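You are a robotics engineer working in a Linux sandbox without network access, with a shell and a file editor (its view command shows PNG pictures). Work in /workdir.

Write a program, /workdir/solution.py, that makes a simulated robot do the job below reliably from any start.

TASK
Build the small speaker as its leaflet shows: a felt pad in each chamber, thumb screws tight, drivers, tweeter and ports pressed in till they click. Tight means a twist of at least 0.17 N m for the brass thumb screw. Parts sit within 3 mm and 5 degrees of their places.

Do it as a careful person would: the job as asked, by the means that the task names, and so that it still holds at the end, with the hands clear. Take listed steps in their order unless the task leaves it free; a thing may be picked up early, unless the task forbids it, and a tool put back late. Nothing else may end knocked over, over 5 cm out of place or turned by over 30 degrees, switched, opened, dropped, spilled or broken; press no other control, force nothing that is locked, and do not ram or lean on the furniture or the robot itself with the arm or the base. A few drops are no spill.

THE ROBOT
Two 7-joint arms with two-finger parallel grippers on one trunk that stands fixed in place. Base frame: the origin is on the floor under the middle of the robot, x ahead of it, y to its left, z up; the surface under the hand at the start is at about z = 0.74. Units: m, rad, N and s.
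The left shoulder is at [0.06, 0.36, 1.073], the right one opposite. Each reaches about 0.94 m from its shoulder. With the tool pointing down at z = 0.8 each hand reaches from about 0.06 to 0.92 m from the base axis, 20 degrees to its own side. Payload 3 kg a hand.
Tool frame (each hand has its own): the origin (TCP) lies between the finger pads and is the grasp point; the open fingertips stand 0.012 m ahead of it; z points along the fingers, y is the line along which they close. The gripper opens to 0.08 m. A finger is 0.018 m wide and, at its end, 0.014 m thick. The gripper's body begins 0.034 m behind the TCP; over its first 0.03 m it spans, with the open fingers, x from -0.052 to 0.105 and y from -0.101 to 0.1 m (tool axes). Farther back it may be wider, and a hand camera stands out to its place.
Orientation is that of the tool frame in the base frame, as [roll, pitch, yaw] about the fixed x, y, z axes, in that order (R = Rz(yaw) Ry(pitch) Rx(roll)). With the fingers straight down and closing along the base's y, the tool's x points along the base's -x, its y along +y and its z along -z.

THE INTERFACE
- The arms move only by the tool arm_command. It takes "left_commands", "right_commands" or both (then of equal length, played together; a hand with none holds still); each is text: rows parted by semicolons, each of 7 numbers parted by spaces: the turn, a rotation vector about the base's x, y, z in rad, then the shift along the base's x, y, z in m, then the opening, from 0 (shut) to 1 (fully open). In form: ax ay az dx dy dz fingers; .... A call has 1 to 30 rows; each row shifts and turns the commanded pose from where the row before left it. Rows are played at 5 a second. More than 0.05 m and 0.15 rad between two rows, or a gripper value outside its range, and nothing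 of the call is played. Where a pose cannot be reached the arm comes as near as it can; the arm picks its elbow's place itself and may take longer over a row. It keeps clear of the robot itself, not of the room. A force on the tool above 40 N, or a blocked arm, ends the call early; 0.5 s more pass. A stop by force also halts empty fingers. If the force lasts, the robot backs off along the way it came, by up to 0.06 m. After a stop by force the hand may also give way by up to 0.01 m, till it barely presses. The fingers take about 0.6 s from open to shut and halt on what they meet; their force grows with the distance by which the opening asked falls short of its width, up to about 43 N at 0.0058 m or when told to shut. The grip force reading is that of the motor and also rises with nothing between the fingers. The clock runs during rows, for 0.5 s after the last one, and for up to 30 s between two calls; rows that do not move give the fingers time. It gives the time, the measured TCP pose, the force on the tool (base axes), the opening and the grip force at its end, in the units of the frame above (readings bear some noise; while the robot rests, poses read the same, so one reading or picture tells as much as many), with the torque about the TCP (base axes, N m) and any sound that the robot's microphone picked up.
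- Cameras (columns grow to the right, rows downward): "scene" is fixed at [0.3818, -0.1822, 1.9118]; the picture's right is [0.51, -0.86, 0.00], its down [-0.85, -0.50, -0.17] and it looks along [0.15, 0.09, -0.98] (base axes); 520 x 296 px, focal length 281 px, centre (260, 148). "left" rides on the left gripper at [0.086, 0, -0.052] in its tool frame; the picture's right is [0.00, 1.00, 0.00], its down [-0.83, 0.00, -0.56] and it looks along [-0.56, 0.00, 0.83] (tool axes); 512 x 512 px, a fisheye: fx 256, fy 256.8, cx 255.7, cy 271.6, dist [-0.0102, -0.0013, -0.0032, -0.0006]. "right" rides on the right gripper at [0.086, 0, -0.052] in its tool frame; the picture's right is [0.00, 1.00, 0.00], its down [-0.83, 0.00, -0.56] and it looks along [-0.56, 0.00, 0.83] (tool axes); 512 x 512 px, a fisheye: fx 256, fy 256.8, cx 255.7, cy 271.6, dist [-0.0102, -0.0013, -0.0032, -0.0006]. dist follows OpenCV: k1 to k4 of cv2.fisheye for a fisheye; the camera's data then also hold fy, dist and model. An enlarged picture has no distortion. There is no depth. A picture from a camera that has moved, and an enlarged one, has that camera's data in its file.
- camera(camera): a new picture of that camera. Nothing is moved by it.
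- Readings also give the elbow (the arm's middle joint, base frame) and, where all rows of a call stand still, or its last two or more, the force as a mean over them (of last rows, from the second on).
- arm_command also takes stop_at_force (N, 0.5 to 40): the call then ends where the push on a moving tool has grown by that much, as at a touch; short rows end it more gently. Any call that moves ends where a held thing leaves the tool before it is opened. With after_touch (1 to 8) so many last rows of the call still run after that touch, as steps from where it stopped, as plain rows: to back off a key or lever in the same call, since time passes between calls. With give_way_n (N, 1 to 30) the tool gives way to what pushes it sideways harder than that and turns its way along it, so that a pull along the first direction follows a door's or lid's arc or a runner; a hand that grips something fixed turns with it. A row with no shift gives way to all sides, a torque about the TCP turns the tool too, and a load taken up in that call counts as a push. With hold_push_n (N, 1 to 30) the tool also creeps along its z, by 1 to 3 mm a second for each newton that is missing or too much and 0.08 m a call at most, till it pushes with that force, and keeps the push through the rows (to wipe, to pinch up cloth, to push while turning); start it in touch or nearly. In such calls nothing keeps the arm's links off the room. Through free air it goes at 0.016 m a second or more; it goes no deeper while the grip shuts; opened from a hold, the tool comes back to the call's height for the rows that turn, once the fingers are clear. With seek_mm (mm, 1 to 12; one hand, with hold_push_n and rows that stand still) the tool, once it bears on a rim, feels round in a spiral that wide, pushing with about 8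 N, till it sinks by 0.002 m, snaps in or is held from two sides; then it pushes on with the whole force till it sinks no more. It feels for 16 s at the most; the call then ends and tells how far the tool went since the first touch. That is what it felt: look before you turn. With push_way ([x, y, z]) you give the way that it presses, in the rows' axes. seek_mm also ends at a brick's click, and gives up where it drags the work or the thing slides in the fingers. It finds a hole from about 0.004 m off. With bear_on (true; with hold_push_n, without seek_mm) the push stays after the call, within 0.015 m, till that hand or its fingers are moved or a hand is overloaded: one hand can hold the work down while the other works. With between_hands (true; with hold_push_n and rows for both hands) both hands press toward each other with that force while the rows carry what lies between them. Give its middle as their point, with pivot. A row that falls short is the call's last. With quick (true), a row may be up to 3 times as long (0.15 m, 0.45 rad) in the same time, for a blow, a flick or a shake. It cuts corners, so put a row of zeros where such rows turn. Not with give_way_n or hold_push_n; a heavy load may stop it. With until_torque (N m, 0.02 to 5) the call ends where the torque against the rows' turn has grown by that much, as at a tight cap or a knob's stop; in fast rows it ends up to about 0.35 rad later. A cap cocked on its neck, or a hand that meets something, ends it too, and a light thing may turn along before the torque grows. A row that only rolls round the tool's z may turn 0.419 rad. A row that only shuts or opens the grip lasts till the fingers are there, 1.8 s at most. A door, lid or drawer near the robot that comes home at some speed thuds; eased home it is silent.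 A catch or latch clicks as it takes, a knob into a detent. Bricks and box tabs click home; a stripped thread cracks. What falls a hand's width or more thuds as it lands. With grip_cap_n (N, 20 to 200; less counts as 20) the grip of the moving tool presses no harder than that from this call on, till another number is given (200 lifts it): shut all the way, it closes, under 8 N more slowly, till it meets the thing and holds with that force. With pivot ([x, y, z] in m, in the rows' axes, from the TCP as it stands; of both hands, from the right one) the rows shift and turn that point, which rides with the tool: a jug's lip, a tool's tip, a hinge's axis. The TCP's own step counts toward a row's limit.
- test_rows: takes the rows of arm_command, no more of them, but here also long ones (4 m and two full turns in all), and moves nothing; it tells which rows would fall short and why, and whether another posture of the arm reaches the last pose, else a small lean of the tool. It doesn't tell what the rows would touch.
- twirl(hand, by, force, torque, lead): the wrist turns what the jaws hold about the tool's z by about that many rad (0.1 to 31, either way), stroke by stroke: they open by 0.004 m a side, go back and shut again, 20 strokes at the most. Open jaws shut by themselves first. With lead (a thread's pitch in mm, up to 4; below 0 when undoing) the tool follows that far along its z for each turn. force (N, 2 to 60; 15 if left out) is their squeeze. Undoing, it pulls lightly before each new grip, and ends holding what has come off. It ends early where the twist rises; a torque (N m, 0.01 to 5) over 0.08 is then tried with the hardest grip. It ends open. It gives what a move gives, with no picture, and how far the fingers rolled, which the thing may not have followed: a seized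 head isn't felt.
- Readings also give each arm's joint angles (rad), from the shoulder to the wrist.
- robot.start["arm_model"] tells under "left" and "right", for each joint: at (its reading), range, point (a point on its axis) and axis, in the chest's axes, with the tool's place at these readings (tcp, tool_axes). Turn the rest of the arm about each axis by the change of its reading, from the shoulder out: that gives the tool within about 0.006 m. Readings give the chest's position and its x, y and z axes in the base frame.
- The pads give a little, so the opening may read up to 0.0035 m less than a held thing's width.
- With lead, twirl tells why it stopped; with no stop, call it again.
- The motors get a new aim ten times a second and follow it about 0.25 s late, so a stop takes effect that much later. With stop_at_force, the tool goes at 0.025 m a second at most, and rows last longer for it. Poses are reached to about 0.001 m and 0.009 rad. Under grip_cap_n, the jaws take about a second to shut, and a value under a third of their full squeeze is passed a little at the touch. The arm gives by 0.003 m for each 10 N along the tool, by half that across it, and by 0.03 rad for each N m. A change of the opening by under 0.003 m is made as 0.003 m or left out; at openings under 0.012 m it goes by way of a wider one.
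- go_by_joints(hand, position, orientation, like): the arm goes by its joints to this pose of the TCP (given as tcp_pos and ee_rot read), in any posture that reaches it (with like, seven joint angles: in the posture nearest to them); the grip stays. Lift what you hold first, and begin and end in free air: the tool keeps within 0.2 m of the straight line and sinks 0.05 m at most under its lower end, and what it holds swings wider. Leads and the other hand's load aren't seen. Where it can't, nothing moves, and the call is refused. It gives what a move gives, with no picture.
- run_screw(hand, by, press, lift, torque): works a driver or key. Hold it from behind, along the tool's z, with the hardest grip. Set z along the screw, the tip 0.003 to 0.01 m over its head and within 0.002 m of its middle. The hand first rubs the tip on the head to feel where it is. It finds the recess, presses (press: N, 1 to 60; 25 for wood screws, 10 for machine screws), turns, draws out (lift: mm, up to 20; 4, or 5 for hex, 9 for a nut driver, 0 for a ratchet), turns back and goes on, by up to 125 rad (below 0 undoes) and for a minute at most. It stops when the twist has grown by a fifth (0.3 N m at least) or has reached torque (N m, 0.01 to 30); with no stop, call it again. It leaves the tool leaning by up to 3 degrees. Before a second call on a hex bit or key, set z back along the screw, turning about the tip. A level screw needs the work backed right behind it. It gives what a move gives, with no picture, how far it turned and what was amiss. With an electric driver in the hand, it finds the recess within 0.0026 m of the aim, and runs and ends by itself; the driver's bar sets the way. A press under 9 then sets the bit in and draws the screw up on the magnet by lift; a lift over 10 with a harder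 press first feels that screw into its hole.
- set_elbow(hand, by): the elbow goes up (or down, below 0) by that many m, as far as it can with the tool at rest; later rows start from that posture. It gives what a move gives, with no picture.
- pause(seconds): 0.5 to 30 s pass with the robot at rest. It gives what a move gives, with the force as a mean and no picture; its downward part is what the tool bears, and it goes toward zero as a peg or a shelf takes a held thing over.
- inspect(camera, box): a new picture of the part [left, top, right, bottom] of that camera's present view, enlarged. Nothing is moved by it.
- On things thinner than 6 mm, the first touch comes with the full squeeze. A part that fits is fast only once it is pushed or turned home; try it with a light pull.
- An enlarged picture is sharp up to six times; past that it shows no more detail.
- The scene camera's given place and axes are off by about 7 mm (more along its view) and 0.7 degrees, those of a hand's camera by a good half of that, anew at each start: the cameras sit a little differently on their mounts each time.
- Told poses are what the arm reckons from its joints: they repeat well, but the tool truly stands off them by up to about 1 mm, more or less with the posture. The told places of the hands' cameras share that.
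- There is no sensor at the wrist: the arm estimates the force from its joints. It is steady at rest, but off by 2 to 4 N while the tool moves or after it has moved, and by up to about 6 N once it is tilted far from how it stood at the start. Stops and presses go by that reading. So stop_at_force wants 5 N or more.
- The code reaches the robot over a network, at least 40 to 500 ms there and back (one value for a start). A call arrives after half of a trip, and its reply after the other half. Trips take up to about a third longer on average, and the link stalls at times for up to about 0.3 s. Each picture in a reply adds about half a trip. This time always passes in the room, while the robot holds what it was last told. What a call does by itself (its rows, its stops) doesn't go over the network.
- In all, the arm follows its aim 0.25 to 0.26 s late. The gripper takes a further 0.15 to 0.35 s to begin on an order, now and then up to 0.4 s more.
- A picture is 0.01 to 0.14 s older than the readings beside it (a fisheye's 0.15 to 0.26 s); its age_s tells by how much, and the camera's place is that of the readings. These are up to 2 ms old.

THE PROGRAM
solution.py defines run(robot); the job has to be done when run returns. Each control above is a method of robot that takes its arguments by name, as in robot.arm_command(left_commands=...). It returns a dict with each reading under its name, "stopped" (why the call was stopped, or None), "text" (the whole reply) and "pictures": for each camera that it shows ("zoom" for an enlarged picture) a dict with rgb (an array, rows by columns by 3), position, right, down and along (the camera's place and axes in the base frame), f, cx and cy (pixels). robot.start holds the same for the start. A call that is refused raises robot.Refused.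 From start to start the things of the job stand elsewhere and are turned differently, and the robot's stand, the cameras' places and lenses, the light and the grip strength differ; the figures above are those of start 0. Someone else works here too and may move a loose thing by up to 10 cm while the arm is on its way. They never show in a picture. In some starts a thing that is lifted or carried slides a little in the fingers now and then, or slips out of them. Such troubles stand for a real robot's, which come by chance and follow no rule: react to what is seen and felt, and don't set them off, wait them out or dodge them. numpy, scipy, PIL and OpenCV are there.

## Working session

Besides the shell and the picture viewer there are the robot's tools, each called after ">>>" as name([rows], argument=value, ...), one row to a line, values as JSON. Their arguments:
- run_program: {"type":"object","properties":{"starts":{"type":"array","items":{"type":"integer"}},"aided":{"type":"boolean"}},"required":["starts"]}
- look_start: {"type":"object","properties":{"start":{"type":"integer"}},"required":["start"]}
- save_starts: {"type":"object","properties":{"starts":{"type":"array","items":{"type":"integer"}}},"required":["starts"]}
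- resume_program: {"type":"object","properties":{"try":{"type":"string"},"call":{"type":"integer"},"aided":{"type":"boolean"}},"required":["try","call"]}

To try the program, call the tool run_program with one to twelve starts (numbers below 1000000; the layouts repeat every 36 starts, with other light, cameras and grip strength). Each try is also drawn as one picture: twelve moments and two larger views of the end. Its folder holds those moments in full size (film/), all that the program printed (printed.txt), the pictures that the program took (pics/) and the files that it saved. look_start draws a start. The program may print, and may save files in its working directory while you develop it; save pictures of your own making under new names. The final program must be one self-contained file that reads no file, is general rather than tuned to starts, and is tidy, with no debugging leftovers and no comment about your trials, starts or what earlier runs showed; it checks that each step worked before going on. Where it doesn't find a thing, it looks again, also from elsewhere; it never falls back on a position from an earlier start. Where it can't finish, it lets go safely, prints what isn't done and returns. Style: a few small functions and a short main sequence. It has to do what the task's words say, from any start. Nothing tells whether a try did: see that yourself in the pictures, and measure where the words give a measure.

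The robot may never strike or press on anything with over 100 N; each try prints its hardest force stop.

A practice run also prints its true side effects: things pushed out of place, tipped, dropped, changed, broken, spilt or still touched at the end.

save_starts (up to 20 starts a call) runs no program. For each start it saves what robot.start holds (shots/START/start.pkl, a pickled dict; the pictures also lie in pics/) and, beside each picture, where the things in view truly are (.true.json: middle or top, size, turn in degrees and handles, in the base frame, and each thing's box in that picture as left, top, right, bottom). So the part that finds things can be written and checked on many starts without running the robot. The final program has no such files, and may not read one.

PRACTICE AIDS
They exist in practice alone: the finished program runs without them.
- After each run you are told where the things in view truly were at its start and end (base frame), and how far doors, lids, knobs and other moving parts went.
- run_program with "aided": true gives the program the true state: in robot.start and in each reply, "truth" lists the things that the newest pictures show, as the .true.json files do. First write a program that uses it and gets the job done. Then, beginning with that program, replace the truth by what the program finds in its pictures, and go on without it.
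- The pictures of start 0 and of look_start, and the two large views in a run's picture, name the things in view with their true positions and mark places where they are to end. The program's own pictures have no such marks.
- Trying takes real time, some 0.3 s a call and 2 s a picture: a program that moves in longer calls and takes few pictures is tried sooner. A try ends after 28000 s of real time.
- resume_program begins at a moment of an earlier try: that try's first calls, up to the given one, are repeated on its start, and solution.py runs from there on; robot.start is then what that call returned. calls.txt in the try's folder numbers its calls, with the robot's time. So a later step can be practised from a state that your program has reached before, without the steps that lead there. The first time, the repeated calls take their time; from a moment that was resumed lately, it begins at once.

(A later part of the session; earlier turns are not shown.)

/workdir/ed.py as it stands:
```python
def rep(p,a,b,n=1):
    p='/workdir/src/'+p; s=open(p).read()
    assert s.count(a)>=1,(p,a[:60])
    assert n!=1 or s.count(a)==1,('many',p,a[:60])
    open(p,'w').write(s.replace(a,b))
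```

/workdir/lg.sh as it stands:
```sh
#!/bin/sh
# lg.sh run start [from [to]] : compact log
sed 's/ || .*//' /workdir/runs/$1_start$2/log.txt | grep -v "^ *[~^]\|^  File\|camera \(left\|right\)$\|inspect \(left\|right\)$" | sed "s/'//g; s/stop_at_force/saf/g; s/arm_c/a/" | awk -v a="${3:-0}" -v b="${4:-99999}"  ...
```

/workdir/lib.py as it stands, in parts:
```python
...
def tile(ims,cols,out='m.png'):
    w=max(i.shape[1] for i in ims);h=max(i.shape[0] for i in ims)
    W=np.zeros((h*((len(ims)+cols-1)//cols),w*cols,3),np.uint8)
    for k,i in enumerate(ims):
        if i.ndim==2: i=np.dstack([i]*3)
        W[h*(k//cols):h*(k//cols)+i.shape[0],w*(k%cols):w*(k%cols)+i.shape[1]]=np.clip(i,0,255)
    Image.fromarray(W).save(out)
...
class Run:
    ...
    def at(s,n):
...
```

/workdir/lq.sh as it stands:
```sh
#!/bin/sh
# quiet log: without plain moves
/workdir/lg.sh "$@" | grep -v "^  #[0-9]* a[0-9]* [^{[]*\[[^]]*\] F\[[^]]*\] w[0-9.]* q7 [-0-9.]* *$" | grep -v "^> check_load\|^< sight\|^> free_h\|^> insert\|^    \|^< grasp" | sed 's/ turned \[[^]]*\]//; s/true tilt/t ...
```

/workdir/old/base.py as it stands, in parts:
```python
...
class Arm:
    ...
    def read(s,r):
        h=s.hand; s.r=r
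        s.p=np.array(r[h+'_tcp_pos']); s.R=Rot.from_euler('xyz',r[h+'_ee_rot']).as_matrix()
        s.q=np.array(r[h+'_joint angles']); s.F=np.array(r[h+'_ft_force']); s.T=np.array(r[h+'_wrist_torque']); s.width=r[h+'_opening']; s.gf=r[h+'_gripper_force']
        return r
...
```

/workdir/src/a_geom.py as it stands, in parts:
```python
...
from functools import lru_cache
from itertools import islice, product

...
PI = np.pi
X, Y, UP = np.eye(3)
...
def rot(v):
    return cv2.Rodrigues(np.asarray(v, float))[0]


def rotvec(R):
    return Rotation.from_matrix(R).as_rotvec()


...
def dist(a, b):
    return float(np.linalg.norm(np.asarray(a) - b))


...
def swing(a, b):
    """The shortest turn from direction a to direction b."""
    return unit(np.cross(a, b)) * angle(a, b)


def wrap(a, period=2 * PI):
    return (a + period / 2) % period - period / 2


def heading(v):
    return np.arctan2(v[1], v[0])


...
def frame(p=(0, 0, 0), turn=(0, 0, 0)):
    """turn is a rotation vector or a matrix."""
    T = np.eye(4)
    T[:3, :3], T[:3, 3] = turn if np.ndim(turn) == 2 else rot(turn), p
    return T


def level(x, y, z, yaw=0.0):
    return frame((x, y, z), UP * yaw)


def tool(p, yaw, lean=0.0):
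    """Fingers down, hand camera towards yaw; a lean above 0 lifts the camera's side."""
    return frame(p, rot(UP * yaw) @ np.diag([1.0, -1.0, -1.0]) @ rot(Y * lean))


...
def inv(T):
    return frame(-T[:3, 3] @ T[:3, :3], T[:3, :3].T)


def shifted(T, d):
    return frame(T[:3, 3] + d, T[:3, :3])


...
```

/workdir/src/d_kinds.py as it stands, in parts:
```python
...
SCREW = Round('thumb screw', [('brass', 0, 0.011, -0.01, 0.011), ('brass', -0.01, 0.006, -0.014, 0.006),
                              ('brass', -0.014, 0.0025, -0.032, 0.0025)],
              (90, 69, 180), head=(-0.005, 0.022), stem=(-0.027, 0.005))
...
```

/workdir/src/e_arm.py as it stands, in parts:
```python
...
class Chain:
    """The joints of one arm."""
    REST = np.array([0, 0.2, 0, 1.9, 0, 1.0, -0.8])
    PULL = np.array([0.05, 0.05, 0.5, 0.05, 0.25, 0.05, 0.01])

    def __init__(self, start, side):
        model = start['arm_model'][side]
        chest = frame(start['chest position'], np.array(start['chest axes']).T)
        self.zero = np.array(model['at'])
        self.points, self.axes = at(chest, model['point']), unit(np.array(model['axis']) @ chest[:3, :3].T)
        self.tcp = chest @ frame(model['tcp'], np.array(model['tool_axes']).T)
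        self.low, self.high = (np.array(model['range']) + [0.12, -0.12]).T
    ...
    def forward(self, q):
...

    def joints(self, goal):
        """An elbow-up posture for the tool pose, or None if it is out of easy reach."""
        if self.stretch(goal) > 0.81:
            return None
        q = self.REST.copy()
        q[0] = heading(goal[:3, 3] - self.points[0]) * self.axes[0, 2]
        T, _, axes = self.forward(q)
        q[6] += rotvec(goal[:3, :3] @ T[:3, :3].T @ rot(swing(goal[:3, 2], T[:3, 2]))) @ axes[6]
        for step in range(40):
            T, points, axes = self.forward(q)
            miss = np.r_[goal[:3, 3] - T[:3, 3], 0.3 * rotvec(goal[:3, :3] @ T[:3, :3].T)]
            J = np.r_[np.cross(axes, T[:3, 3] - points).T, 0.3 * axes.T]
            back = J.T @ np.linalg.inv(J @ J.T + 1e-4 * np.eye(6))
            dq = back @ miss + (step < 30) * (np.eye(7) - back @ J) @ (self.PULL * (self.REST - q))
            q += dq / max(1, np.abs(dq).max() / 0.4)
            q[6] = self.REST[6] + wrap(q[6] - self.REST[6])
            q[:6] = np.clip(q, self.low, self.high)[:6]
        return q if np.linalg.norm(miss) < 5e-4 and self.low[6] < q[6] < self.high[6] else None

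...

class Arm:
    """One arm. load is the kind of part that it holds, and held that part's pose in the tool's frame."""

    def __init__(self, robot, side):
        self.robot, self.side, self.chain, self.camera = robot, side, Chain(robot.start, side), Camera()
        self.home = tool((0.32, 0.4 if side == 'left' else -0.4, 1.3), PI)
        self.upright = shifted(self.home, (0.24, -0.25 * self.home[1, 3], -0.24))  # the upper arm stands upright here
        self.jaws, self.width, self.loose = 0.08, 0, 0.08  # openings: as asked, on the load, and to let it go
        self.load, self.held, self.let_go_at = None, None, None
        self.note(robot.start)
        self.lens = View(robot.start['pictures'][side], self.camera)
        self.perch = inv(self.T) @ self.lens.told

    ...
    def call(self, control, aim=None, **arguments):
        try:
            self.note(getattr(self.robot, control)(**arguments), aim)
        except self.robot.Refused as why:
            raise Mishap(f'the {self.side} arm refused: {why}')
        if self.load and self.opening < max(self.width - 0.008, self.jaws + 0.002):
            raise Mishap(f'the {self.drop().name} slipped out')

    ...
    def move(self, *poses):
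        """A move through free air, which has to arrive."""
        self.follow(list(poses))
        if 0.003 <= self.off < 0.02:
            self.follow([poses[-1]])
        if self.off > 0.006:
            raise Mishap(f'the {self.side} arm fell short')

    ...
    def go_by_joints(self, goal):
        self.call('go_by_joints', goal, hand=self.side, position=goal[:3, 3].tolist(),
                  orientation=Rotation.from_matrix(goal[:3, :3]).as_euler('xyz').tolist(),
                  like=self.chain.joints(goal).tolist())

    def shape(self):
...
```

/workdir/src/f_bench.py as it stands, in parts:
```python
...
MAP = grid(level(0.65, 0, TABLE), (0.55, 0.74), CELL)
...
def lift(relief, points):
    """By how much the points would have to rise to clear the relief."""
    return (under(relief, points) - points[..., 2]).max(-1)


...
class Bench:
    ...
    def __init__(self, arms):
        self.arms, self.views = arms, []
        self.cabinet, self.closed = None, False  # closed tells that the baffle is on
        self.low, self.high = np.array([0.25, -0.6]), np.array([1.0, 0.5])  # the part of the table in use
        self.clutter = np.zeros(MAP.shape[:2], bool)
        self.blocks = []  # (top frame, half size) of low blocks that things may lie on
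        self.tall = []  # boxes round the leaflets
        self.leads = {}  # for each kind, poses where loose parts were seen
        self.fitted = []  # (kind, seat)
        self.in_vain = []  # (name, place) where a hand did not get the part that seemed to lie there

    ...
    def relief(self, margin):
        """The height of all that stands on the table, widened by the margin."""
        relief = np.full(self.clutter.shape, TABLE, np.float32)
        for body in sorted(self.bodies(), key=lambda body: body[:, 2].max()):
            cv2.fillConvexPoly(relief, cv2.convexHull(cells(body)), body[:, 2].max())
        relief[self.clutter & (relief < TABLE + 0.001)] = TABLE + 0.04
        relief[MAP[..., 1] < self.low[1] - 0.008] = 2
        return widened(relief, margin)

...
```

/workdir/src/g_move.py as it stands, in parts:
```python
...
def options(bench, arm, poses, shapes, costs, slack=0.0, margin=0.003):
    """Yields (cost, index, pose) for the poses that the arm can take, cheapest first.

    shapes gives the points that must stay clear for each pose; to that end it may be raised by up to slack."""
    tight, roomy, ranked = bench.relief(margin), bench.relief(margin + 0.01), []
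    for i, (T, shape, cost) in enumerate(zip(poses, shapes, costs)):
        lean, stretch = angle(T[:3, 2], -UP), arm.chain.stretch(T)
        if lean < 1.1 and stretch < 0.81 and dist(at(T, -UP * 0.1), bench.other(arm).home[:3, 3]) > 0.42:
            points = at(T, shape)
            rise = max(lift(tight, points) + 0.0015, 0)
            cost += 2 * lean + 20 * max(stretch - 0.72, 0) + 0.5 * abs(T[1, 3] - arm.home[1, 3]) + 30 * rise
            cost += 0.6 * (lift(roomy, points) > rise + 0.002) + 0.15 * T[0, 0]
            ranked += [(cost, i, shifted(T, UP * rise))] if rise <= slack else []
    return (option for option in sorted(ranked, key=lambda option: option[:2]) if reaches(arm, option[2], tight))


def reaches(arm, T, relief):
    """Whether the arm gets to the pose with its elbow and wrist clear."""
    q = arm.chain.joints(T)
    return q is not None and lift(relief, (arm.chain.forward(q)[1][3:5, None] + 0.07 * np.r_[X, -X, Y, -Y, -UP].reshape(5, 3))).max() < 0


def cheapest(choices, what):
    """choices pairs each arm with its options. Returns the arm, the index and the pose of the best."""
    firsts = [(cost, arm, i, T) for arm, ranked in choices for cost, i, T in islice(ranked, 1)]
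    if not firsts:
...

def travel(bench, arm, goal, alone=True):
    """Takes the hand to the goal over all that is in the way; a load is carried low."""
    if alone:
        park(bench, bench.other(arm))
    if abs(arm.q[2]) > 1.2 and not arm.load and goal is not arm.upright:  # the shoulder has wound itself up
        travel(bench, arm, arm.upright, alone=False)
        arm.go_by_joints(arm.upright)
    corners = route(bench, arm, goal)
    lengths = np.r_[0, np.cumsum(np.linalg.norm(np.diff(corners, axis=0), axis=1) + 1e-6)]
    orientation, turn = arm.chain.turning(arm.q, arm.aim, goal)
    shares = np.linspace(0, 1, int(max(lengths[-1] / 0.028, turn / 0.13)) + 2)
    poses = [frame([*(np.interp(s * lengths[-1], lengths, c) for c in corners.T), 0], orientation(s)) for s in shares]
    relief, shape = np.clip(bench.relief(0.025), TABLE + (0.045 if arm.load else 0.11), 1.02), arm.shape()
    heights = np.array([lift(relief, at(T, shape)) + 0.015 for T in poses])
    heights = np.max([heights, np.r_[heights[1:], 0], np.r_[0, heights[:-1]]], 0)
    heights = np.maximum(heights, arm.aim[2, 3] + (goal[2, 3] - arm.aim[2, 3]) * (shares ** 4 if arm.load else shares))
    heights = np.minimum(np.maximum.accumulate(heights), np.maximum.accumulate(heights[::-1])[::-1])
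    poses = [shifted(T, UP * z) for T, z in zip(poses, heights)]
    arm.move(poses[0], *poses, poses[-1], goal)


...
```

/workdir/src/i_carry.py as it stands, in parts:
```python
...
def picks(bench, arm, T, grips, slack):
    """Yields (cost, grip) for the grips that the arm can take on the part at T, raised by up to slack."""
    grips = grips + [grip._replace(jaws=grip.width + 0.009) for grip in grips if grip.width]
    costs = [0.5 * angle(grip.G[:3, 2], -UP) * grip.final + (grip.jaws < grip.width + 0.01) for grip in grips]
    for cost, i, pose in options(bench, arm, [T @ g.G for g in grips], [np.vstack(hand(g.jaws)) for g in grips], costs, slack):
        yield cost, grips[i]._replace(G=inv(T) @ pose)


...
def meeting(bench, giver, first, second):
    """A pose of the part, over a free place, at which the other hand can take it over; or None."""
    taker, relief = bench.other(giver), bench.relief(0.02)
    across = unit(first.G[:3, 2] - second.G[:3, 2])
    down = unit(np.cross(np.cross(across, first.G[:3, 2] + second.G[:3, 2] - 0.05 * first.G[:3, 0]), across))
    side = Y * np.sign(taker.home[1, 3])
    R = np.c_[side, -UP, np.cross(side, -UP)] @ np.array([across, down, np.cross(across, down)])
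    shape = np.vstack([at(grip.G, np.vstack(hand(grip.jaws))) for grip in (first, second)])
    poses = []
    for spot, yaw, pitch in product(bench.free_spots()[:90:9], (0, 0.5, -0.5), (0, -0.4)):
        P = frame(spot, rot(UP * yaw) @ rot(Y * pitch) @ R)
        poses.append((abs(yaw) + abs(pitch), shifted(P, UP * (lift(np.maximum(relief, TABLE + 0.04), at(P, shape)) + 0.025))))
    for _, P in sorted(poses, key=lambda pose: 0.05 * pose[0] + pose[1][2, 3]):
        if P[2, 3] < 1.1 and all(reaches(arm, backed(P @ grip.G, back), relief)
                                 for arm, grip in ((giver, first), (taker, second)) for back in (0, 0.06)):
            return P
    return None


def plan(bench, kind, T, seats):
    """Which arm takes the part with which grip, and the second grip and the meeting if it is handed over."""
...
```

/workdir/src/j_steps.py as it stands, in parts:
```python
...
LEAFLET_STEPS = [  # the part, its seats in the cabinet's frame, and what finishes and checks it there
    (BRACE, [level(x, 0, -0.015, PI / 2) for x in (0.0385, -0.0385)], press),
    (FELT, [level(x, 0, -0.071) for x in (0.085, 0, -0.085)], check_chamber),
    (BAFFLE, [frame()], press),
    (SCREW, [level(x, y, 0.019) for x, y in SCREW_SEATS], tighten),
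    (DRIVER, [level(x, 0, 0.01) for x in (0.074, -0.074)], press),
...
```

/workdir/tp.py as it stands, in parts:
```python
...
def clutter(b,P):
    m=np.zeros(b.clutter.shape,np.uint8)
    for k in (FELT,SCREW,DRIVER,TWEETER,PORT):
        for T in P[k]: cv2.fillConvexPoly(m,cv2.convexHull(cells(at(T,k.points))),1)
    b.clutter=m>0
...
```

```bash
cd /workdir && cat > t35.py <<'E'
from lib import *
out=[]
for s in (3,5,10,12):
    r=Run(19,s); b=r.at(100)
    for l in r.log:
        m=re.match(r'  #(\d+) (\w+) .* ([LR]) p(\[[^]]*\]).* \|\| (\[[^]]*\]) \|\| rot(\[[^]]*\])',l)
        if m and m[2].startswith('arm') and int(m[1])%2:
            c=b.arms[m[3]=='R'].chain; q=np.array(eval(m[5])); T=c.forward(q)[0]; mq=c.joints(T)
            if mq is None: continue
            M=c.forward((q+mq)/2)[0]; out.append((np.abs(q-mq).max(),dist(M[:3,3],T[:3,3]),M[2,3]-T[2,3],dist(c.forward(q)[1][3],c.forward(mq)[1][3]),np.linalg.norm(rotvec(M[:3,:3]@T[:3,:3].T))))
out=np.array(out)
for a,z in ((0,.3),(.3,.6),(.6,.9),(.9,1.3),(1.3,2),(2,4)):
    o=out[(out[:,0]>a)&(out[:,0]<=z)]; print(a,z,len(o),'dev',o[:,1].max().round(3),'sink',o[:,2].min().round(3),'elbow',o[:,3].max().round(2),'turn',o[:,4].max().round(2))
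E
python3 t35.py; ./lq.sh 019 5 60 112 | cut -c1-250 | grep -v "fit check"
```

```text
0 0.3 181 dev 0.004 sink -0.004 elbow 0.06 turn 0.01
0.3 0.6 112 dev 0.011 sink -0.01 elbow 0.12 turn 0.03
0.6 0.9 42 dev 0.042 sink -0.034 elbow 0.21 turn 0.1
0.9 1.3 12 dev 0.052 sink -0.037 elbow 0.25 turn 0.16
1.3 2 11 dev 0.167 sink -0.13 elbow 0.31 turn 0.48
2 4 7 dev 0.736 sink -0.269 elbow 0.21 turn 0.96
< search 1s thumb screw 0.88 [ 0.782 -0.124  0.751] t90 | 0.86 [ 0.827 -0.227  0.751] t90
< locate 10s [ 0.7824 -0.1238  0.751 ] yaw 134.5 tilt 90 [err [-0.5 -0.2  0. ] tt 90 yaw -63.0]
< plan 0s right final False w 0 lean 0 cam -165
  fit pick thumb screw merit 0.86 moved [0.1 0.2 0. ] [err [-0.1  0.2  0. ] tt 90 yaw -63.0]
  #72 a7 t254.9 R p[0.7861,-0.1274,0.7529] F[1.0,-1.2,1.0] w0.0639 q7 0.117 {saf: 8} 
!! fetch: the thumb screw has to be laid down elsewhere first
> lay_down 
  #76 a7 t264.0 R p[0.5806,-0.2387,0.7546] F[0.6,-0.9,-0.3] w0.0326 q7 -0.279 {saf: 6} 
> fetch ===== thumb screw (4 to go) after call 78
< search 2s thumb screw 0.83 [ 0.642 -0.318  0.751] t90 | 0.82 [ 0.569 -0.23   0.751] t90 | 0.52 [ 0.483 -0.246  0.829] t36 | 0.41 [ 0.62  -0.129  0.754] t69
< locate 3s [ 0.5688 -0.2302  0.751 ] yaw 135.1 tilt 90 [err [-0.8  0.1  0. ] tt 90 yaw 58.0]
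< plan 0s right final False w 0.005 lean 0 cam -33 meet [0.42  0.3   0.872] giver lean 45 cam -90 taker lean 45 cam 90
  fit pick thumb screw merit 0.92 moved [-2.   0.5  0. ] [err [-2.7  0.9  0. ] tt 90 yaw 58.0]
  #88 a7 t295.1 R p[0.5896,-0.2422,0.7548] F[-1.8,-0.5,0.6] w0.0248 q7 -1.873 {saf: 8} 
> hand_over 
< check_load 0s False held [-0.0261  0.0014  0.0036] z [-1.     0.003 -0.002] [err [-2.5  0.9  1. ] tt 44 yaw -75.0]
  #95 a5 t315.8 L p[0.4211,0.3024,0.8741] F[-2.2,1.1,4.2] w0.0417 q7 -1.55 {saf: 8} 
  fit sight baffle merit 0.73 moved [0.8 1.4 0.2] [err [ 0.8 -2.5  0.2] tt 0 yaw -176.0]
< check_load 0s True held [ 0.0007 -0.0018  0.0032] z [ 0.034 -0.007 -0.999] [err [ 2.1 -0.7  0.4] tt 0 yaw 30.0]
  #107 a6 t343.6 L p[0.559,0.0629,0.8628] F[-1.1,0.8,1.3] w0.0207 q7 1.353 {saf: 8} [stopped in row 6 (left hand): TOUCH]
> finished [0.131 0.041 0.019]
  #110 go_by t352.6 L p[0.5604,0.2998,1.0601] F[-0.3,0.9,1.9] w0.0697 q7 0.12  
  fit sight baffle merit 0.78 moved [ 0.3 -0.1  0.2] [err [ 1.1 -2.6  0.2] tt 0 yaw -176.0]
  fit hover thumb screw merit 0.96 moved [ 1.5  0.5 -0. ] [err [ 2.  -1.1 -0.2] tt 0 yaw 30.0]
```

```bash
cd /workdir && python3 - <<'E'
from ed import rep
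s=open('src/e_arm.py').read()
a=s.index("    def joints(self, goal):"); b=s.index("class Arm:")
s=s[:a]+'''    def step(self, q, goal, tidy=False):
        """One step of the joints towards the goal, and by how much they missed it.

        It is the least step, as the arm takes it; a tidy one also draws the elbow up and inward."""
        T, points, axes = self.forward(q)
        miss = np.r_[goal[:3, 3] - T[:3, 3], 0.3 * rotvec(goal[:3, :3] @ T[:3, :3].T)]
        J = np.r_[np.cross(axes, T[:3, 3] - points).T, 0.3 * axes.T]
        back = J.T @ np.linalg.inv(J @ J.T + 1e-4 * np.eye(6))
        outward = points[3, 1] - np.clip(points[3, 1], -0.3, 0.3)
        wish = self.PULL * (self.REST - q) - 12 * outward * np.cross(axes, points[3] - points)[:, 1] * (np.arange(7) < 3)
        dq = back @ miss + tidy * (np.eye(7) - back @ J) @ wish
        return q + dq / max(1, np.abs(dq).max() / 0.4), np.linalg.norm(miss)

    def track(self, q, goal):
        """The posture into which the arm drifts on a straight way to a near goal."""
        for _ in range(4):
            q, _ = self.step(q, goal)
        return q

    def posture(self, goal):
        """The usual posture for a tool pose, and whether that is within easy reach."""
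        q = self.REST.copy()
        q[0] = heading(goal[:3, 3] - self.points[0]) * self.axes[0, 2]
        T, _, axes = self.forward(q)
        q[6] += rotvec(goal[:3, :3] @ T[:3, :3].T @ rot(swing(goal[:3, 2], T[:3, 2]))) @ axes[6]
        for k in range(30):
            q, miss = self.step(q, goal, tidy=k < 24)
            q[6] = self.REST[6] + wrap(q[6] - self.REST[6])
            q[:6] = np.clip(q, self.low, self.high)[:6]
        return q, miss < 5e-4 and self.low[6] < q[6] < self.high[6]

    def limbs(self, q):
        """Middles of balls of 0.06 m radius that make up the elbow and the forearm."""
        _, points, axes = self.forward(q)
        elbow, wrist = points[3], points[5]
        return np.array([elbow + 0.06 * axes[3], elbow - 0.06 * axes[3], wrist, wrist + 0.07 * axes[5],
                         (elbow + 2 * wrist) / 3 + 0.06 * axes[5]])

    def turning(self, q, start, goal):
        """The tool's orientation at each share of the way, rolling the way that the wrist can."""
        way = [self.forward(step)[0][:3, :3] for step in np.linspace(q, self.posture(goal)[0], 12)]
        rolled = sum(rotvec(a.T @ b)[2] for a, b in zip(way, way[1:]))
        lean = swing(start[:3, 2], goal[:3, 2])
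        roll = rolled + wrap(rotvec((rot(lean) @ start[:3, :3]).T @ goal[:3, :3])[2] - rolled)
        return lambda share: rot(share * lean) @ start[:3, :3] @ rot(UP * share * roll), abs(roll) + np.linalg.norm(lean)


'''+s[b:]
open('src/e_arm.py','w').write(s)
rep('e_arm.py',"PULL = np.array([0.05, 0.05, 0.5, 0.05, 0.25, 0.05, 0.01])","PULL = np.array([0.05, 0.05, 0.4, 0.05, 0.15, 0.05, 0.01])")
rep('e_arm.py','''        self.upright = shifted(self.home, (0.24, -0.25 * self.home[1, 3], -0.24))  # the upper arm stands upright here
''','')
rep('e_arm.py','''        self.call('go_by_joints', goal, hand=self.side, position=goal[:3, 3].tolist(),
                  orientation=Rotation.from_matrix(goal[:3, :3]).as_euler('xyz').tolist(),
                  like=self.chain.joints(goal).tolist())
''','''        """Takes the usual posture at the goal, in steps so small that the tool hardly strays."""
        usual, easy = self.chain.posture(goal)
        for left in range(int(np.abs(usual - self.q).max() / 0.6) + 1, 0, -1) if easy else ():
            self.call('go_by_joints', goal, hand=self.side, like=(self.q + (usual - self.q) / left).tolist(),
                      position=goal[:3, 3].tolist(), orientation=Rotation.from_matrix(goal[:3, :3]).as_euler('xyz').tolist())
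''')
rep('g_move.py','''reaches(arm, option[2], tight))


def reaches(arm, T, relief):
    """Whether the arm gets to the pose with its elbow and wrist clear."""
    q = arm.chain.joints(T)
    return q is not None and lift(relief, (arm.chain.forward(q)[1][3:5, None] + 0.07 * np.r_[X, -X, Y, -Y, -UP].reshape(5, 3))).max() < 0
''','''reaches(arm, option[2], tight))


def limbs_clear(arm, q, relief):
    """Whether the elbow and the forearm keep well clear in this posture."""
    return lift(relief, arm.chain.limbs(q)[:, None] + 0.085 * np.r_[np.eye(3), -np.eye(3)]).max() < 0


def reaches(arm, T, relief):
    q, easy = arm.chain.posture(T)
    return easy and limbs_clear(arm, q, relief)
''')
rep('g_move.py','''    if abs(arm.q[2]) > 1.2 and not arm.load and goal is not arm.upright:  # the shoulder has wound itself up
        travel(bench, arm, arm.upright, alone=False)
        arm.go_by_joints(arm.upright)
''','')
rep('g_move.py','''def travel(bench''','''def glide(bench, arm, poses):
    """Follows the poses. Before the arm drifts into a bad posture, it is put back into its usual one."""
    relief = bench.relief(0)
    while len(poses) > 2:
        sound = [abs(q[2]) < 1.2 and (arm.chain.low - 0.1 < q).all() and (q < arm.chain.high + 0.1).all() and limbs_clear(arm, q, relief)
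                 for q in accumulate(poses, arm.chain.track, initial=arm.q)][1:]
        if all(sound):
            break
        n = min(max(sound.index(False), 1), len(poses) - 2)
        arm.move(*poses[:n])
        arm.go_by_joints(poses[n])
        poses = poses[n:]
    arm.move(*poses)


def travel(bench''')
rep('g_move.py','''    poses = [shifted(T, UP * z) for T, z in zip(poses, heights)]
    arm.move(poses[0], *poses, poses[-1], goal)
''','''    off_wall = [max(bench.low[1] + 0.015 - at(T, shape)[:, 1].min(), 0) for T in poses]
    poses = [shifted(T, (0, y, z)) for T, y, z in zip(poses, off_wall, heights)]
    glide(bench, arm, [poses[0], *poses, poses[-1], goal])
''')
rep('a_geom.py',"import islice, product","import accumulate, islice, product")
rep('f_bench.py',"np.array([0.25, -0.6])","np.array([0.25, -0.55])")
rep('f_bench.py',"relief[MAP[..., 1] < self.low[1] - 0.008] = 2","relief[MAP[..., 1] < self.low[1]] = 2")
rep('i_carry.py',"poses.append((abs(yaw) + abs(pitch), shifted","poses.append((abs(yaw) + abs(pitch) + abs(spot[1]), shifted")
E
cat > t36.py <<'E'
from lib import *
r=Run(19,5); b=r.at(60); arm=b.arms[1]
for p,yaw,lean in (((0.32,-0.4,1.3),PI,0),((0.55,-0.45,0.76),PI,0),((0.4,-0.4,0.76),PI,0),((0.8,-0.4,0.76),PI,0),((0.6,-0.2,0.87),-PI/2,0.8),((0.45,-0.25,0.87),-PI/2,0.8),((0.45,-0.25,0.87),PI/2,-0.8),((0.5,-0.4,0.76),PI/2,0.8),((0.5,-0.3,1.05),PI,0)):
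    T=tool(p,yaw,lean); t0=time.time(); q,ok=arm.chain.posture(T); print(p,T[:3,2].round(1),q.round(2),ok,arm.chain.limbs(q)[:,1].round(2),reaches(arm,T,b.relief(0.003)))
print(b.low,time.time()-t0)
E
python3 t36.py; python3 mont.py 2>&1 | tail -1; ls runs/019_start5/film | head -20
```

```text
(0.32, -0.4, 1.3) [ 0.  0. -1.] [-0.25 -0.85  0.05  2.2   0.04  1.79 -0.21] True [-0.25 -0.37 -0.38 -0.31 -0.3 ] True
(0.55, -0.45, 0.76) [ 0.  0. -1.] [ 0.06  0.51 -0.19  2.35  0.32  0.3  -0.41] True [-0.3  -0.42 -0.41 -0.35 -0.34] True
(0.4, -0.4, 0.76) [ 0.  0. -1.] [-0.04  0.3  -0.    2.84  0.27  0.01 -0.32] True [-0.31 -0.43 -0.37 -0.31 -0.31] True
(0.8, -0.4, 0.76) [ 0.  0. -1.] [ 0.06  1.04 -0.15  1.27  0.18  0.84 -0.14] True [-0.3  -0.41 -0.39 -0.32 -0.32] True
(0.6, -0.2, 0.87) [ 0.  -0.7 -0.7] [ 0.55  0.55 -0.07  1.87 -0.69  1.25 -0.67] True [-0.19 -0.29 -0.1  -0.07 -0.12] True
(0.45, -0.25, 0.87) [ 0.  -0.7 -0.7] [ 0.51  0.21  0.01  2.43 -0.76  1.13 -0.48] True [-0.24 -0.34 -0.16 -0.13 -0.18] True
(0.45, -0.25, 0.87) [-0.  -0.7 -0.7] [ 0.51  0.21  0.02  2.43 -0.76  1.13 -3.62] False [-0.24 -0.34 -0.16 -0.13 -0.18] False
(0.5, -0.4, 0.76) [ 0.   0.7 -0.7] [-0.05  0.55 -0.26  2.28  1.13  1.04  0.32] True [-0.34 -0.45 -0.49 -0.47 -0.44] False
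(0.5, -0.3, 1.05) [ 0.  0. -1.] [-0.   -0.29  0.13  2.44  0.05  0.99  0.1 ] True [-0.29 -0.41 -0.31 -0.24 -0.26] True
[ 0.212 -0.558] 0.024944543838500977
IndexError: list index out of range
00_0s.png
01_24s.png
02_61s.png
03_99s.png
04_156s.png
05_208s.png
06_279s.png
07_349s.png
08_560s.png
09_694s.png
10_974s.png
11_1189s.png
```

```bash
cd /workdir && grep -h "twirl" runs/019_start5/log.txt runs/019_start12/log.txt | sed 's/ || .*//; s/{.by.*0.8}//; s/hardest press[^N]*N//' | cut -c1-330 | head -7; grep -h "< plan\|< locate" runs/019_start5/log.txt | cut -c1-130 | tail -n +3; cat > t37.py <<'E'
from lib import *
def why(b,kind,T,seats):
    out=[]
    for arm in b.arms:
        fin=list(islice(picks(b,arm,T,[g for g in kind.grips if g.final],0.004),5)); oth=list(islice(picks(b,arm,T,[g for g in kind.grips if not g.final],0.004),6))
        out.append((len(fin),len(oth)))
    return out
if __name__=='__main__':
  r=Run(19,5); b=r.at(60); seats=LEAFLET_STEPS[3][1]
  for p,yaw in (((0.79,-0.138),-63),((0.843,-0.222),18),((0.384,-0.373),111),((0.645,-0.333),-83)):
    T=level(*p,0.751,np.radians(yaw+180))@frame(turn=Y*PI/2)@frame(-SCREW.middle); keep=b.clutter.copy()
    b.clutter[np.linalg.norm(MAP[...,:2]-p,axis=2)<SCREW.size+0.012]=False
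    arm,g,ps=plan(b,SCREW,T,seats); print(p,why(b,SCREW,T,seats),arm.side,g.width,ps is not None); b.clutter=keep
  R=b.relief(0); tile([cv2.resize(((R-0.74)*1500).clip(0,255)[::-1,::-1].T[::-1,::-1][::-1].T.T.copy(),None,fx=1,fy=1)],1)
E
python3 t37.py
```

```text
  #116 twirl t430.5 L p[0.5561,0.0643,0.8576] F[0.6,-1.7,-0.7] w0.0326 q7 -3.44  ['fingers rolled: 20.42','strokes: 7']
  #117 twirl t503.8 L p[0.555,0.0672,0.8571] F[0.6,-1.1,-0.7] w0.0326 q7 -2.253  ['fingers rolled: 14.87','strokes: 7','stopped: the twist at the wrist rose to the torque asked for']
  #209 twirl t809.6 L p[0.5627,-0.0155,0.8586] F[1.9,0.7,0.5] w0.0328 q7 -3.4  ['fingers rolled: 19.897','strokes: 7']
  #210 twirl t873.8 L p[0.5619,-0.0142,0.858] F[0.4,-1.5,-1.2] w0.0328 q7 -3.37  ['fingers rolled: 15.708','strokes: 6']
  #211 twirl t895.8 L p[0.5622,-0.014,0.858] F[-0.7,-0.1,-0.9] w0.0326 q7 -0.719  ['fingers rolled: 0.035','strokes: 2','stopped: the twist at the wrist rose to the torque asked for']
  #250 twirl t1057.3 L p[0.2926,0.0414,0.8601] F[0.5,0.6,0.9] w0.0328 q7 -3.17  ['fingers rolled: 16.406','strokes: 6']
  #251 twirl t1122.0 L p[0.2918,0.0417,0.8587] F[-1.0,-0.2,-0.2] w0.0326 q7 -3.196  ['fingers rolled: 15.708','strokes: 6']
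< locate 10s [ 0.7824 -0.1238  0.751 ] yaw 134.5 tilt 90 [err [-0.5 -0.2  0. ] true tilt 90 yaw -63.0]
< plan 0s right final False w 0 lean 0 cam -165
< locate 3s [ 0.5688 -0.2302  0.751 ] yaw 135.1 tilt 90 [err [-0.8  0.1  0. ] true tilt 90 yaw 58.0]
< plan 0s right final False w 0.005 lean 0 cam -33 meet [0.42  0.3   0.872] giver lean 45 cam -90 taker lean 45 cam 90
< locate 2s [ 0.8275 -0.2267  0.751 ] yaw -179.6 tilt 90 [err [-0.2  0.2  0. ] true tilt 90 yaw 18.0]
< plan 0s right final False w 0 lean 15 cam -165
< locate 3s [ 0.6023 -0.2674  0.7539] yaw -134.8 tilt 69 [err [-1.1  0.5  0.1] true tilt 68 yaw -6.0]
< plan 0s right final False w 0 lean 0 cam 180
< locate 4s [ 0.5828 -0.2577  0.7539] yaw 4.0 tilt 69 [err [-1.2  0.3  0.1] true tilt 68 yaw 162.0]
< plan 0s right final False w 0.022 lean 19 cam -138
< locate 3s [ 0.6059 -0.2522  0.751 ] yaw 45.0 tilt 90 [err [-0.2  0.3  0. ] true tilt 90 yaw 136.0]
< plan 0s right final False w 0.005 lean 0 cam -134 meet [0.42  0.3   0.872] giver lean 45 cam -90 taker lean 45 cam 90
< locate 1s [ 0.643  -0.3173  0.751 ] yaw 131.4 tilt 90 [err [-0.2 -0.2  0. ] true tilt 90 yaw -83.0]
< plan 0s right final False w 0.005 lean 15 cam -84 meet [0.42 0.3  0.87] giver lean 45 cam -90 taker lean 45 cam 111
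< locate 3s [ 0.3894 -0.3883  0.751 ] yaw -46.0 tilt 90 [err [-0.3 -0.3  0. ] true tilt 90 yaw 111.0]
< plan 0s right final False w 0.005 lean 0 cam 111 meet [0.42  0.3   0.872] giver lean 45 cam -90 taker lean 45 cam 90
(0.79, -0.138) [(0, 0), (0, 0)] right 0 False
(0.843, -0.222) [(0, 0), (0, 0)] right 0 False
(0.384, -0.373) [(0, 6), (0, 5)] right 0.005 True
(0.645, -0.333) [(0, 0), (0, 1)] right 0.005 True
```

```bash
cd /workdir && ls && wc -l src/*.py && cat build.sh && cat src/a_geom.py src/b_view.py
```

```text
M.pkl
build.sh
dm.py
ed.py
lg.sh
lib.py
lq.sh
m.png
m1.png
m2.png
m3.png
mont.py
o1.txt
o2.txt
old
pics
runs
shots
solution.py
src
start0
summ.py
summ2.py
t1.py
t10.py
t11.py
t12.py
t2.py
t20.py
t21.py
t22.py
t23.py
t24.py
t25.py
t26.py
t27.py
t28.py
t29.py
t3.py
t30.py
t31.py
t32.py
t33.py
t34.py
t35.py
t36.py
t37.py
t4.py
t5.py
t6.py
t7.py
t8.py
t9.py
tp.py
tq.py
  138 src/a_geom.py
   96 src/b_view.py
  146 src/c_fit.py
  155 src/d_kinds.py
  221 src/e_arm.py
  135 src/f_bench.py
   96 src/g_move.py
  118 src/h_look.py
  149 src/i_carry.py
  174 src/j_steps.py
  105 src/z_dev.py
   15 src/zz_felt.py
    3 src/zz_late.py
    6 src/zz_learn.py
 1557 total
#!/bin/sh
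# build.sh [dev [extra]]
cd /workdir
if [ "$1" = dev ]; then cat src/[a-w]_*.py src/z_dev.py ${2:+src/zz_$2.py} > solution.py; else cat src/[a-w]_*.py > solution.py; fi
python3 -c "import ast;ast.parse(open('solution.py').read())" && wc -l solution.py
"""Builds the small speaker: braces, felt pads, baffle, thumb screws, drivers, tweeter and ports.

The hand cameras find everything. A part that lies the wrong way up is passed from hand to hand.
A part that slips or does not seat is looked for and fetched again.
Units are m, rad and N; a pose is a 4 x 4 matrix in the base frame.
"""
import time
from collections import namedtuple
from contextlib import suppress
from copy import copy
from functools import lru_cache
from itertools import accumulate, islice, product

import cv2
import numpy as np
from scipy.optimize import least_squares
from scipy.spatial import cKDTree
from scipy.spatial.transform import Rotation

PI = np.pi
X, Y, UP = np.eye(3)
TABLE, FLOOR, RIM = 0.74, 0.749, 0.84  # heights of the table and of the cabinet's floor and rim


class Mishap(Exception):
    """A step went wrong in a way that another attempt may mend."""


class Missing(Exception):
    """A step cannot be done."""


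# ---------------------------------------------------------------- frames

def rot(v):
    return cv2.Rodrigues(np.asarray(v, float))[0]


def rotvec(R):
    return Rotation.from_matrix(R).as_rotvec()


def unit(v):
    return v / np.maximum(np.linalg.norm(v, axis=-1, keepdims=True), 1e-12)


def dist(a, b):
    return float(np.linalg.norm(np.asarray(a) - b))


def angle(a, b):
    return float(np.arccos(np.clip(np.dot(a, b), -1, 1)))


def swing(a, b):
    """The shortest turn from direction a to direction b."""
    return unit(np.cross(a, b)) * angle(a, b)


def wrap(a, period=2 * PI):
    return (a + period / 2) % period - period / 2


def heading(v):
    return np.arctan2(v[1], v[0])


def compass(n):
    return np.arange(n) * 2 * PI / n


def frame(p=(0, 0, 0), turn=(0, 0, 0)):
    """turn is a rotation vector or a matrix."""
    T = np.eye(4)
    T[:3, :3], T[:3, 3] = turn if np.ndim(turn) == 2 else rot(turn), p
    return T


def level(x, y, z, yaw=0.0):
    return frame((x, y, z), UP * yaw)


def tool(p, yaw, lean=0.0):
    """Fingers down, hand camera towards yaw; a lean above 0 lifts the camera's side."""
    return frame(p, rot(UP * yaw) @ np.diag([1.0, -1.0, -1.0]) @ rot(Y * lean))


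def along(p, axis):
    """A frame at p whose z is the given axis."""
    z = unit(np.asarray(axis, float))
    y = unit(np.cross(z, UP if abs(z[2]) < 0.9 else X))
    return frame(p, np.c_[np.cross(y, z), y, z])


def at(T, points):
    return np.asarray(points) @ T[:3, :3].T + T[:3, 3]


def inv(T):
    return frame(-T[:3, 3] @ T[:3, :3], T[:3, :3].T)


def shifted(T, d):
    return frame(T[:3, 3] + d, T[:3, :3])


def backed(T, d):
    return shifted(T, -d * T[:3, 2])


def nudged(T, x, about):
    """T shifted by x[:3] and turned by x[3:], both in the frame about."""
    return about @ frame(x[:3], x[3:6]) @ inv(about) @ T


def grid(T, half, step):
    """Points of the xy plane of T; columns follow x and rows follow y."""
    x, y = np.meshgrid(*(np.arange(-round(h / step), round(h / step) + 1) * step for h in np.broadcast_to(half, 2)))
    return at(T, np.dstack([x, y, 0 * x]))


def block(low, high, step=0.008):
    """Points on the faces of a box."""
    axes = [np.linspace(a, b, int((b - a) / step) + 2) for a, b in zip(low, high)]
    points = np.stack(np.meshgrid(*axes), -1).reshape(-1, 3)
    return points[((points == low) | (points == high)).any(1)]


def tiles(T, low, high):
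    """A box as a list of small boxes, each given by its corners."""
    cuts = [np.linspace(a, b, int((b - a) / 0.115) + 2) for a, b in zip(low[:2], high[:2])]
    return [at(T, list(product(x, y, (low[2], high[2])))) for x, y in product(*(zip(c, c[1:]) for c in cuts))]


def circle(z, radius, n=24):
    return np.c_[radius * np.cos(compass(n)), radius * np.sin(compass(n)), np.full(n, z)]


# ---------------------------------------------------------------- pictures

def lookup(image, uv):
    uv = uv.astype(np.float32)
    return cv2.remap(image, uv[..., 0].copy(), uv[..., 1].copy(), cv2.INTER_LINEAR)


class Camera:
    """What is learnt about one hand camera: how it sits on its mount, and the table's tint in it."""

    def __init__(self):
        self.mount, self.wood = np.zeros(6), np.zeros(3, np.float32)


class View:
    """One picture. clear is 1 where nothing is known to be in the way."""

    def __init__(self, picture, camera):
        u, _, vt = np.linalg.svd(np.c_[picture['right'], picture['down'], picture['along']])
        self.camera, self.told = camera, frame(picture['position'], u @ vt)
        self.focal = np.array([picture['f'], picture.get('fy', picture['f'])])
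        self.centre, self.lens = np.array([picture['cx'], picture['cy']]), picture.get('dist')
        rgb = cv2.GaussianBlur(picture['rgb'].astype(np.float32), (0, 0), 0.7)
        r, g, b = np.log(cv2.split(rgb + 6))
        self.tint = np.dstack([r - b, g - (r + b) / 2, (r + g + b) / 3])  # warmth, green, light
        self.glare = (rgb[..., :2].min(2) > 246).astype(np.float32)
        self.shade = {'light': rgb.mean(2), 'warmth': 100 * (r - b)}
        self.clear = np.zeros(r.shape, np.float32)
        self.clear[3:-3, 3:-3] = 1
        if self.lens is not None:
            self.clear *= cv2.circle(0 * self.clear, tuple(self.centre.astype(int).tolist()), 266, 1, -1)
        self.settle()

    def settle(self):
        self.T = self.told @ frame(self.camera.mount[:3], self.camera.mount[3:])
        self.eye = self.T[:3, 3]

    def project(self, points):
        c = (np.asarray(points) - self.eye) @ self.T[:3, :3]
        if self.lens is None:
            return c[..., :2] / np.maximum(c[..., 2:], 1e-3) * self.focal + self.centre
        r = np.maximum(np.hypot(c[..., 0], c[..., 1]), 1e-9)
        off = np.arctan2(r, c[..., 2])
        bent = off * np.polyval([*self.lens[::-1], 1], np.minimum(off, 1.5) ** 2)
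        return c[..., :2] * (bent / r)[..., None] * self.focal + self.centre

    def sample(self, image, points):
        return lookup(image, self.project(points))

    def without(self, *bodies):
        """This view with the given convex bodies (clouds of points) blotted out."""
        other = copy(self)
        other.clear = self.clear.copy()
        for points in bodies:
            points = points[unit(points - self.eye) @ self.T[:3, 2] > 0.05]
            if len(points):
                hull = cv2.convexHull(self.project(points).round().astype(np.int32))
                cv2.drawContours(cv2.fillConvexPoly(other.clear, hull, 0), [hull], 0, 0, 3)
        return other

    def signs(self, points, blur=0):
        """How much the points look like each stuff, from -1 to 1, and whether they are in sight."""
        uv = self.project(points)
        warmth, green, light = cv2.split(lookup(self.tint, uv) - self.camera.wood)
        clear = (lookup(self.clear, uv) > 0.99).astype(np.float32)
        if blur:
            light -= cv2.GaussianBlur(light * clear, (0, 0), blur) / (cv2.GaussianBlur(clear, (0, 0), blur) + 1e-6)
        elif clear.any():
            light -= np.percentile(light[clear > 0], 70)
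        grey = np.minimum(-warmth / 0.08 - 2.5, light / 0.2 + 5)
        signs = {'grey': grey, 'black': np.maximum(grey, (-light - 2 * warmth - 0.85) / 0.3),
                 'brass': np.maximum(np.minimum(green / 0.03 - 2, warmth / 0.05 + 6), np.minimum(light / 0.1 - 4, 0)),
                 'red': np.minimum(-green / 0.02 - 1.5, warmth / 0.05 + 5)}
        sure = clear * (1 - lookup(self.glare, uv))
        return {stuff: np.clip(sign, -1, 1) * sure for stuff, sign in signs.items()}, clear

    def worth(self, points):
        """Near, steep views are worth most."""
        ray = self.eye - points
        return np.maximum(ray[..., 2], 0) / (ray ** 2).sum(-1)


def best_views(views, point, n=3):
    """The n views that show the surroundings of the point best."""
    patch = grid(frame(point), 0.02, 0.01)
    sight = [v.sample(v.clear, patch).mean() for v in views]
    ranked = sorted((-v.worth(point) * s, i) for i, (v, s) in enumerate(zip(views, sight)) if s > 0.5)
    return [views[i] for _, i in ranked[:n]]


def peaks(score, n, apart):
    """Row and column of the n highest peaks."""
    tops = np.argwhere((score >= cv2.dilate(score, np.ones((2 * apart + 1,) * 2))) & (score > 0))
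    return sorted(map(tuple, tops), key=lambda i: -score[i])[:n]
```

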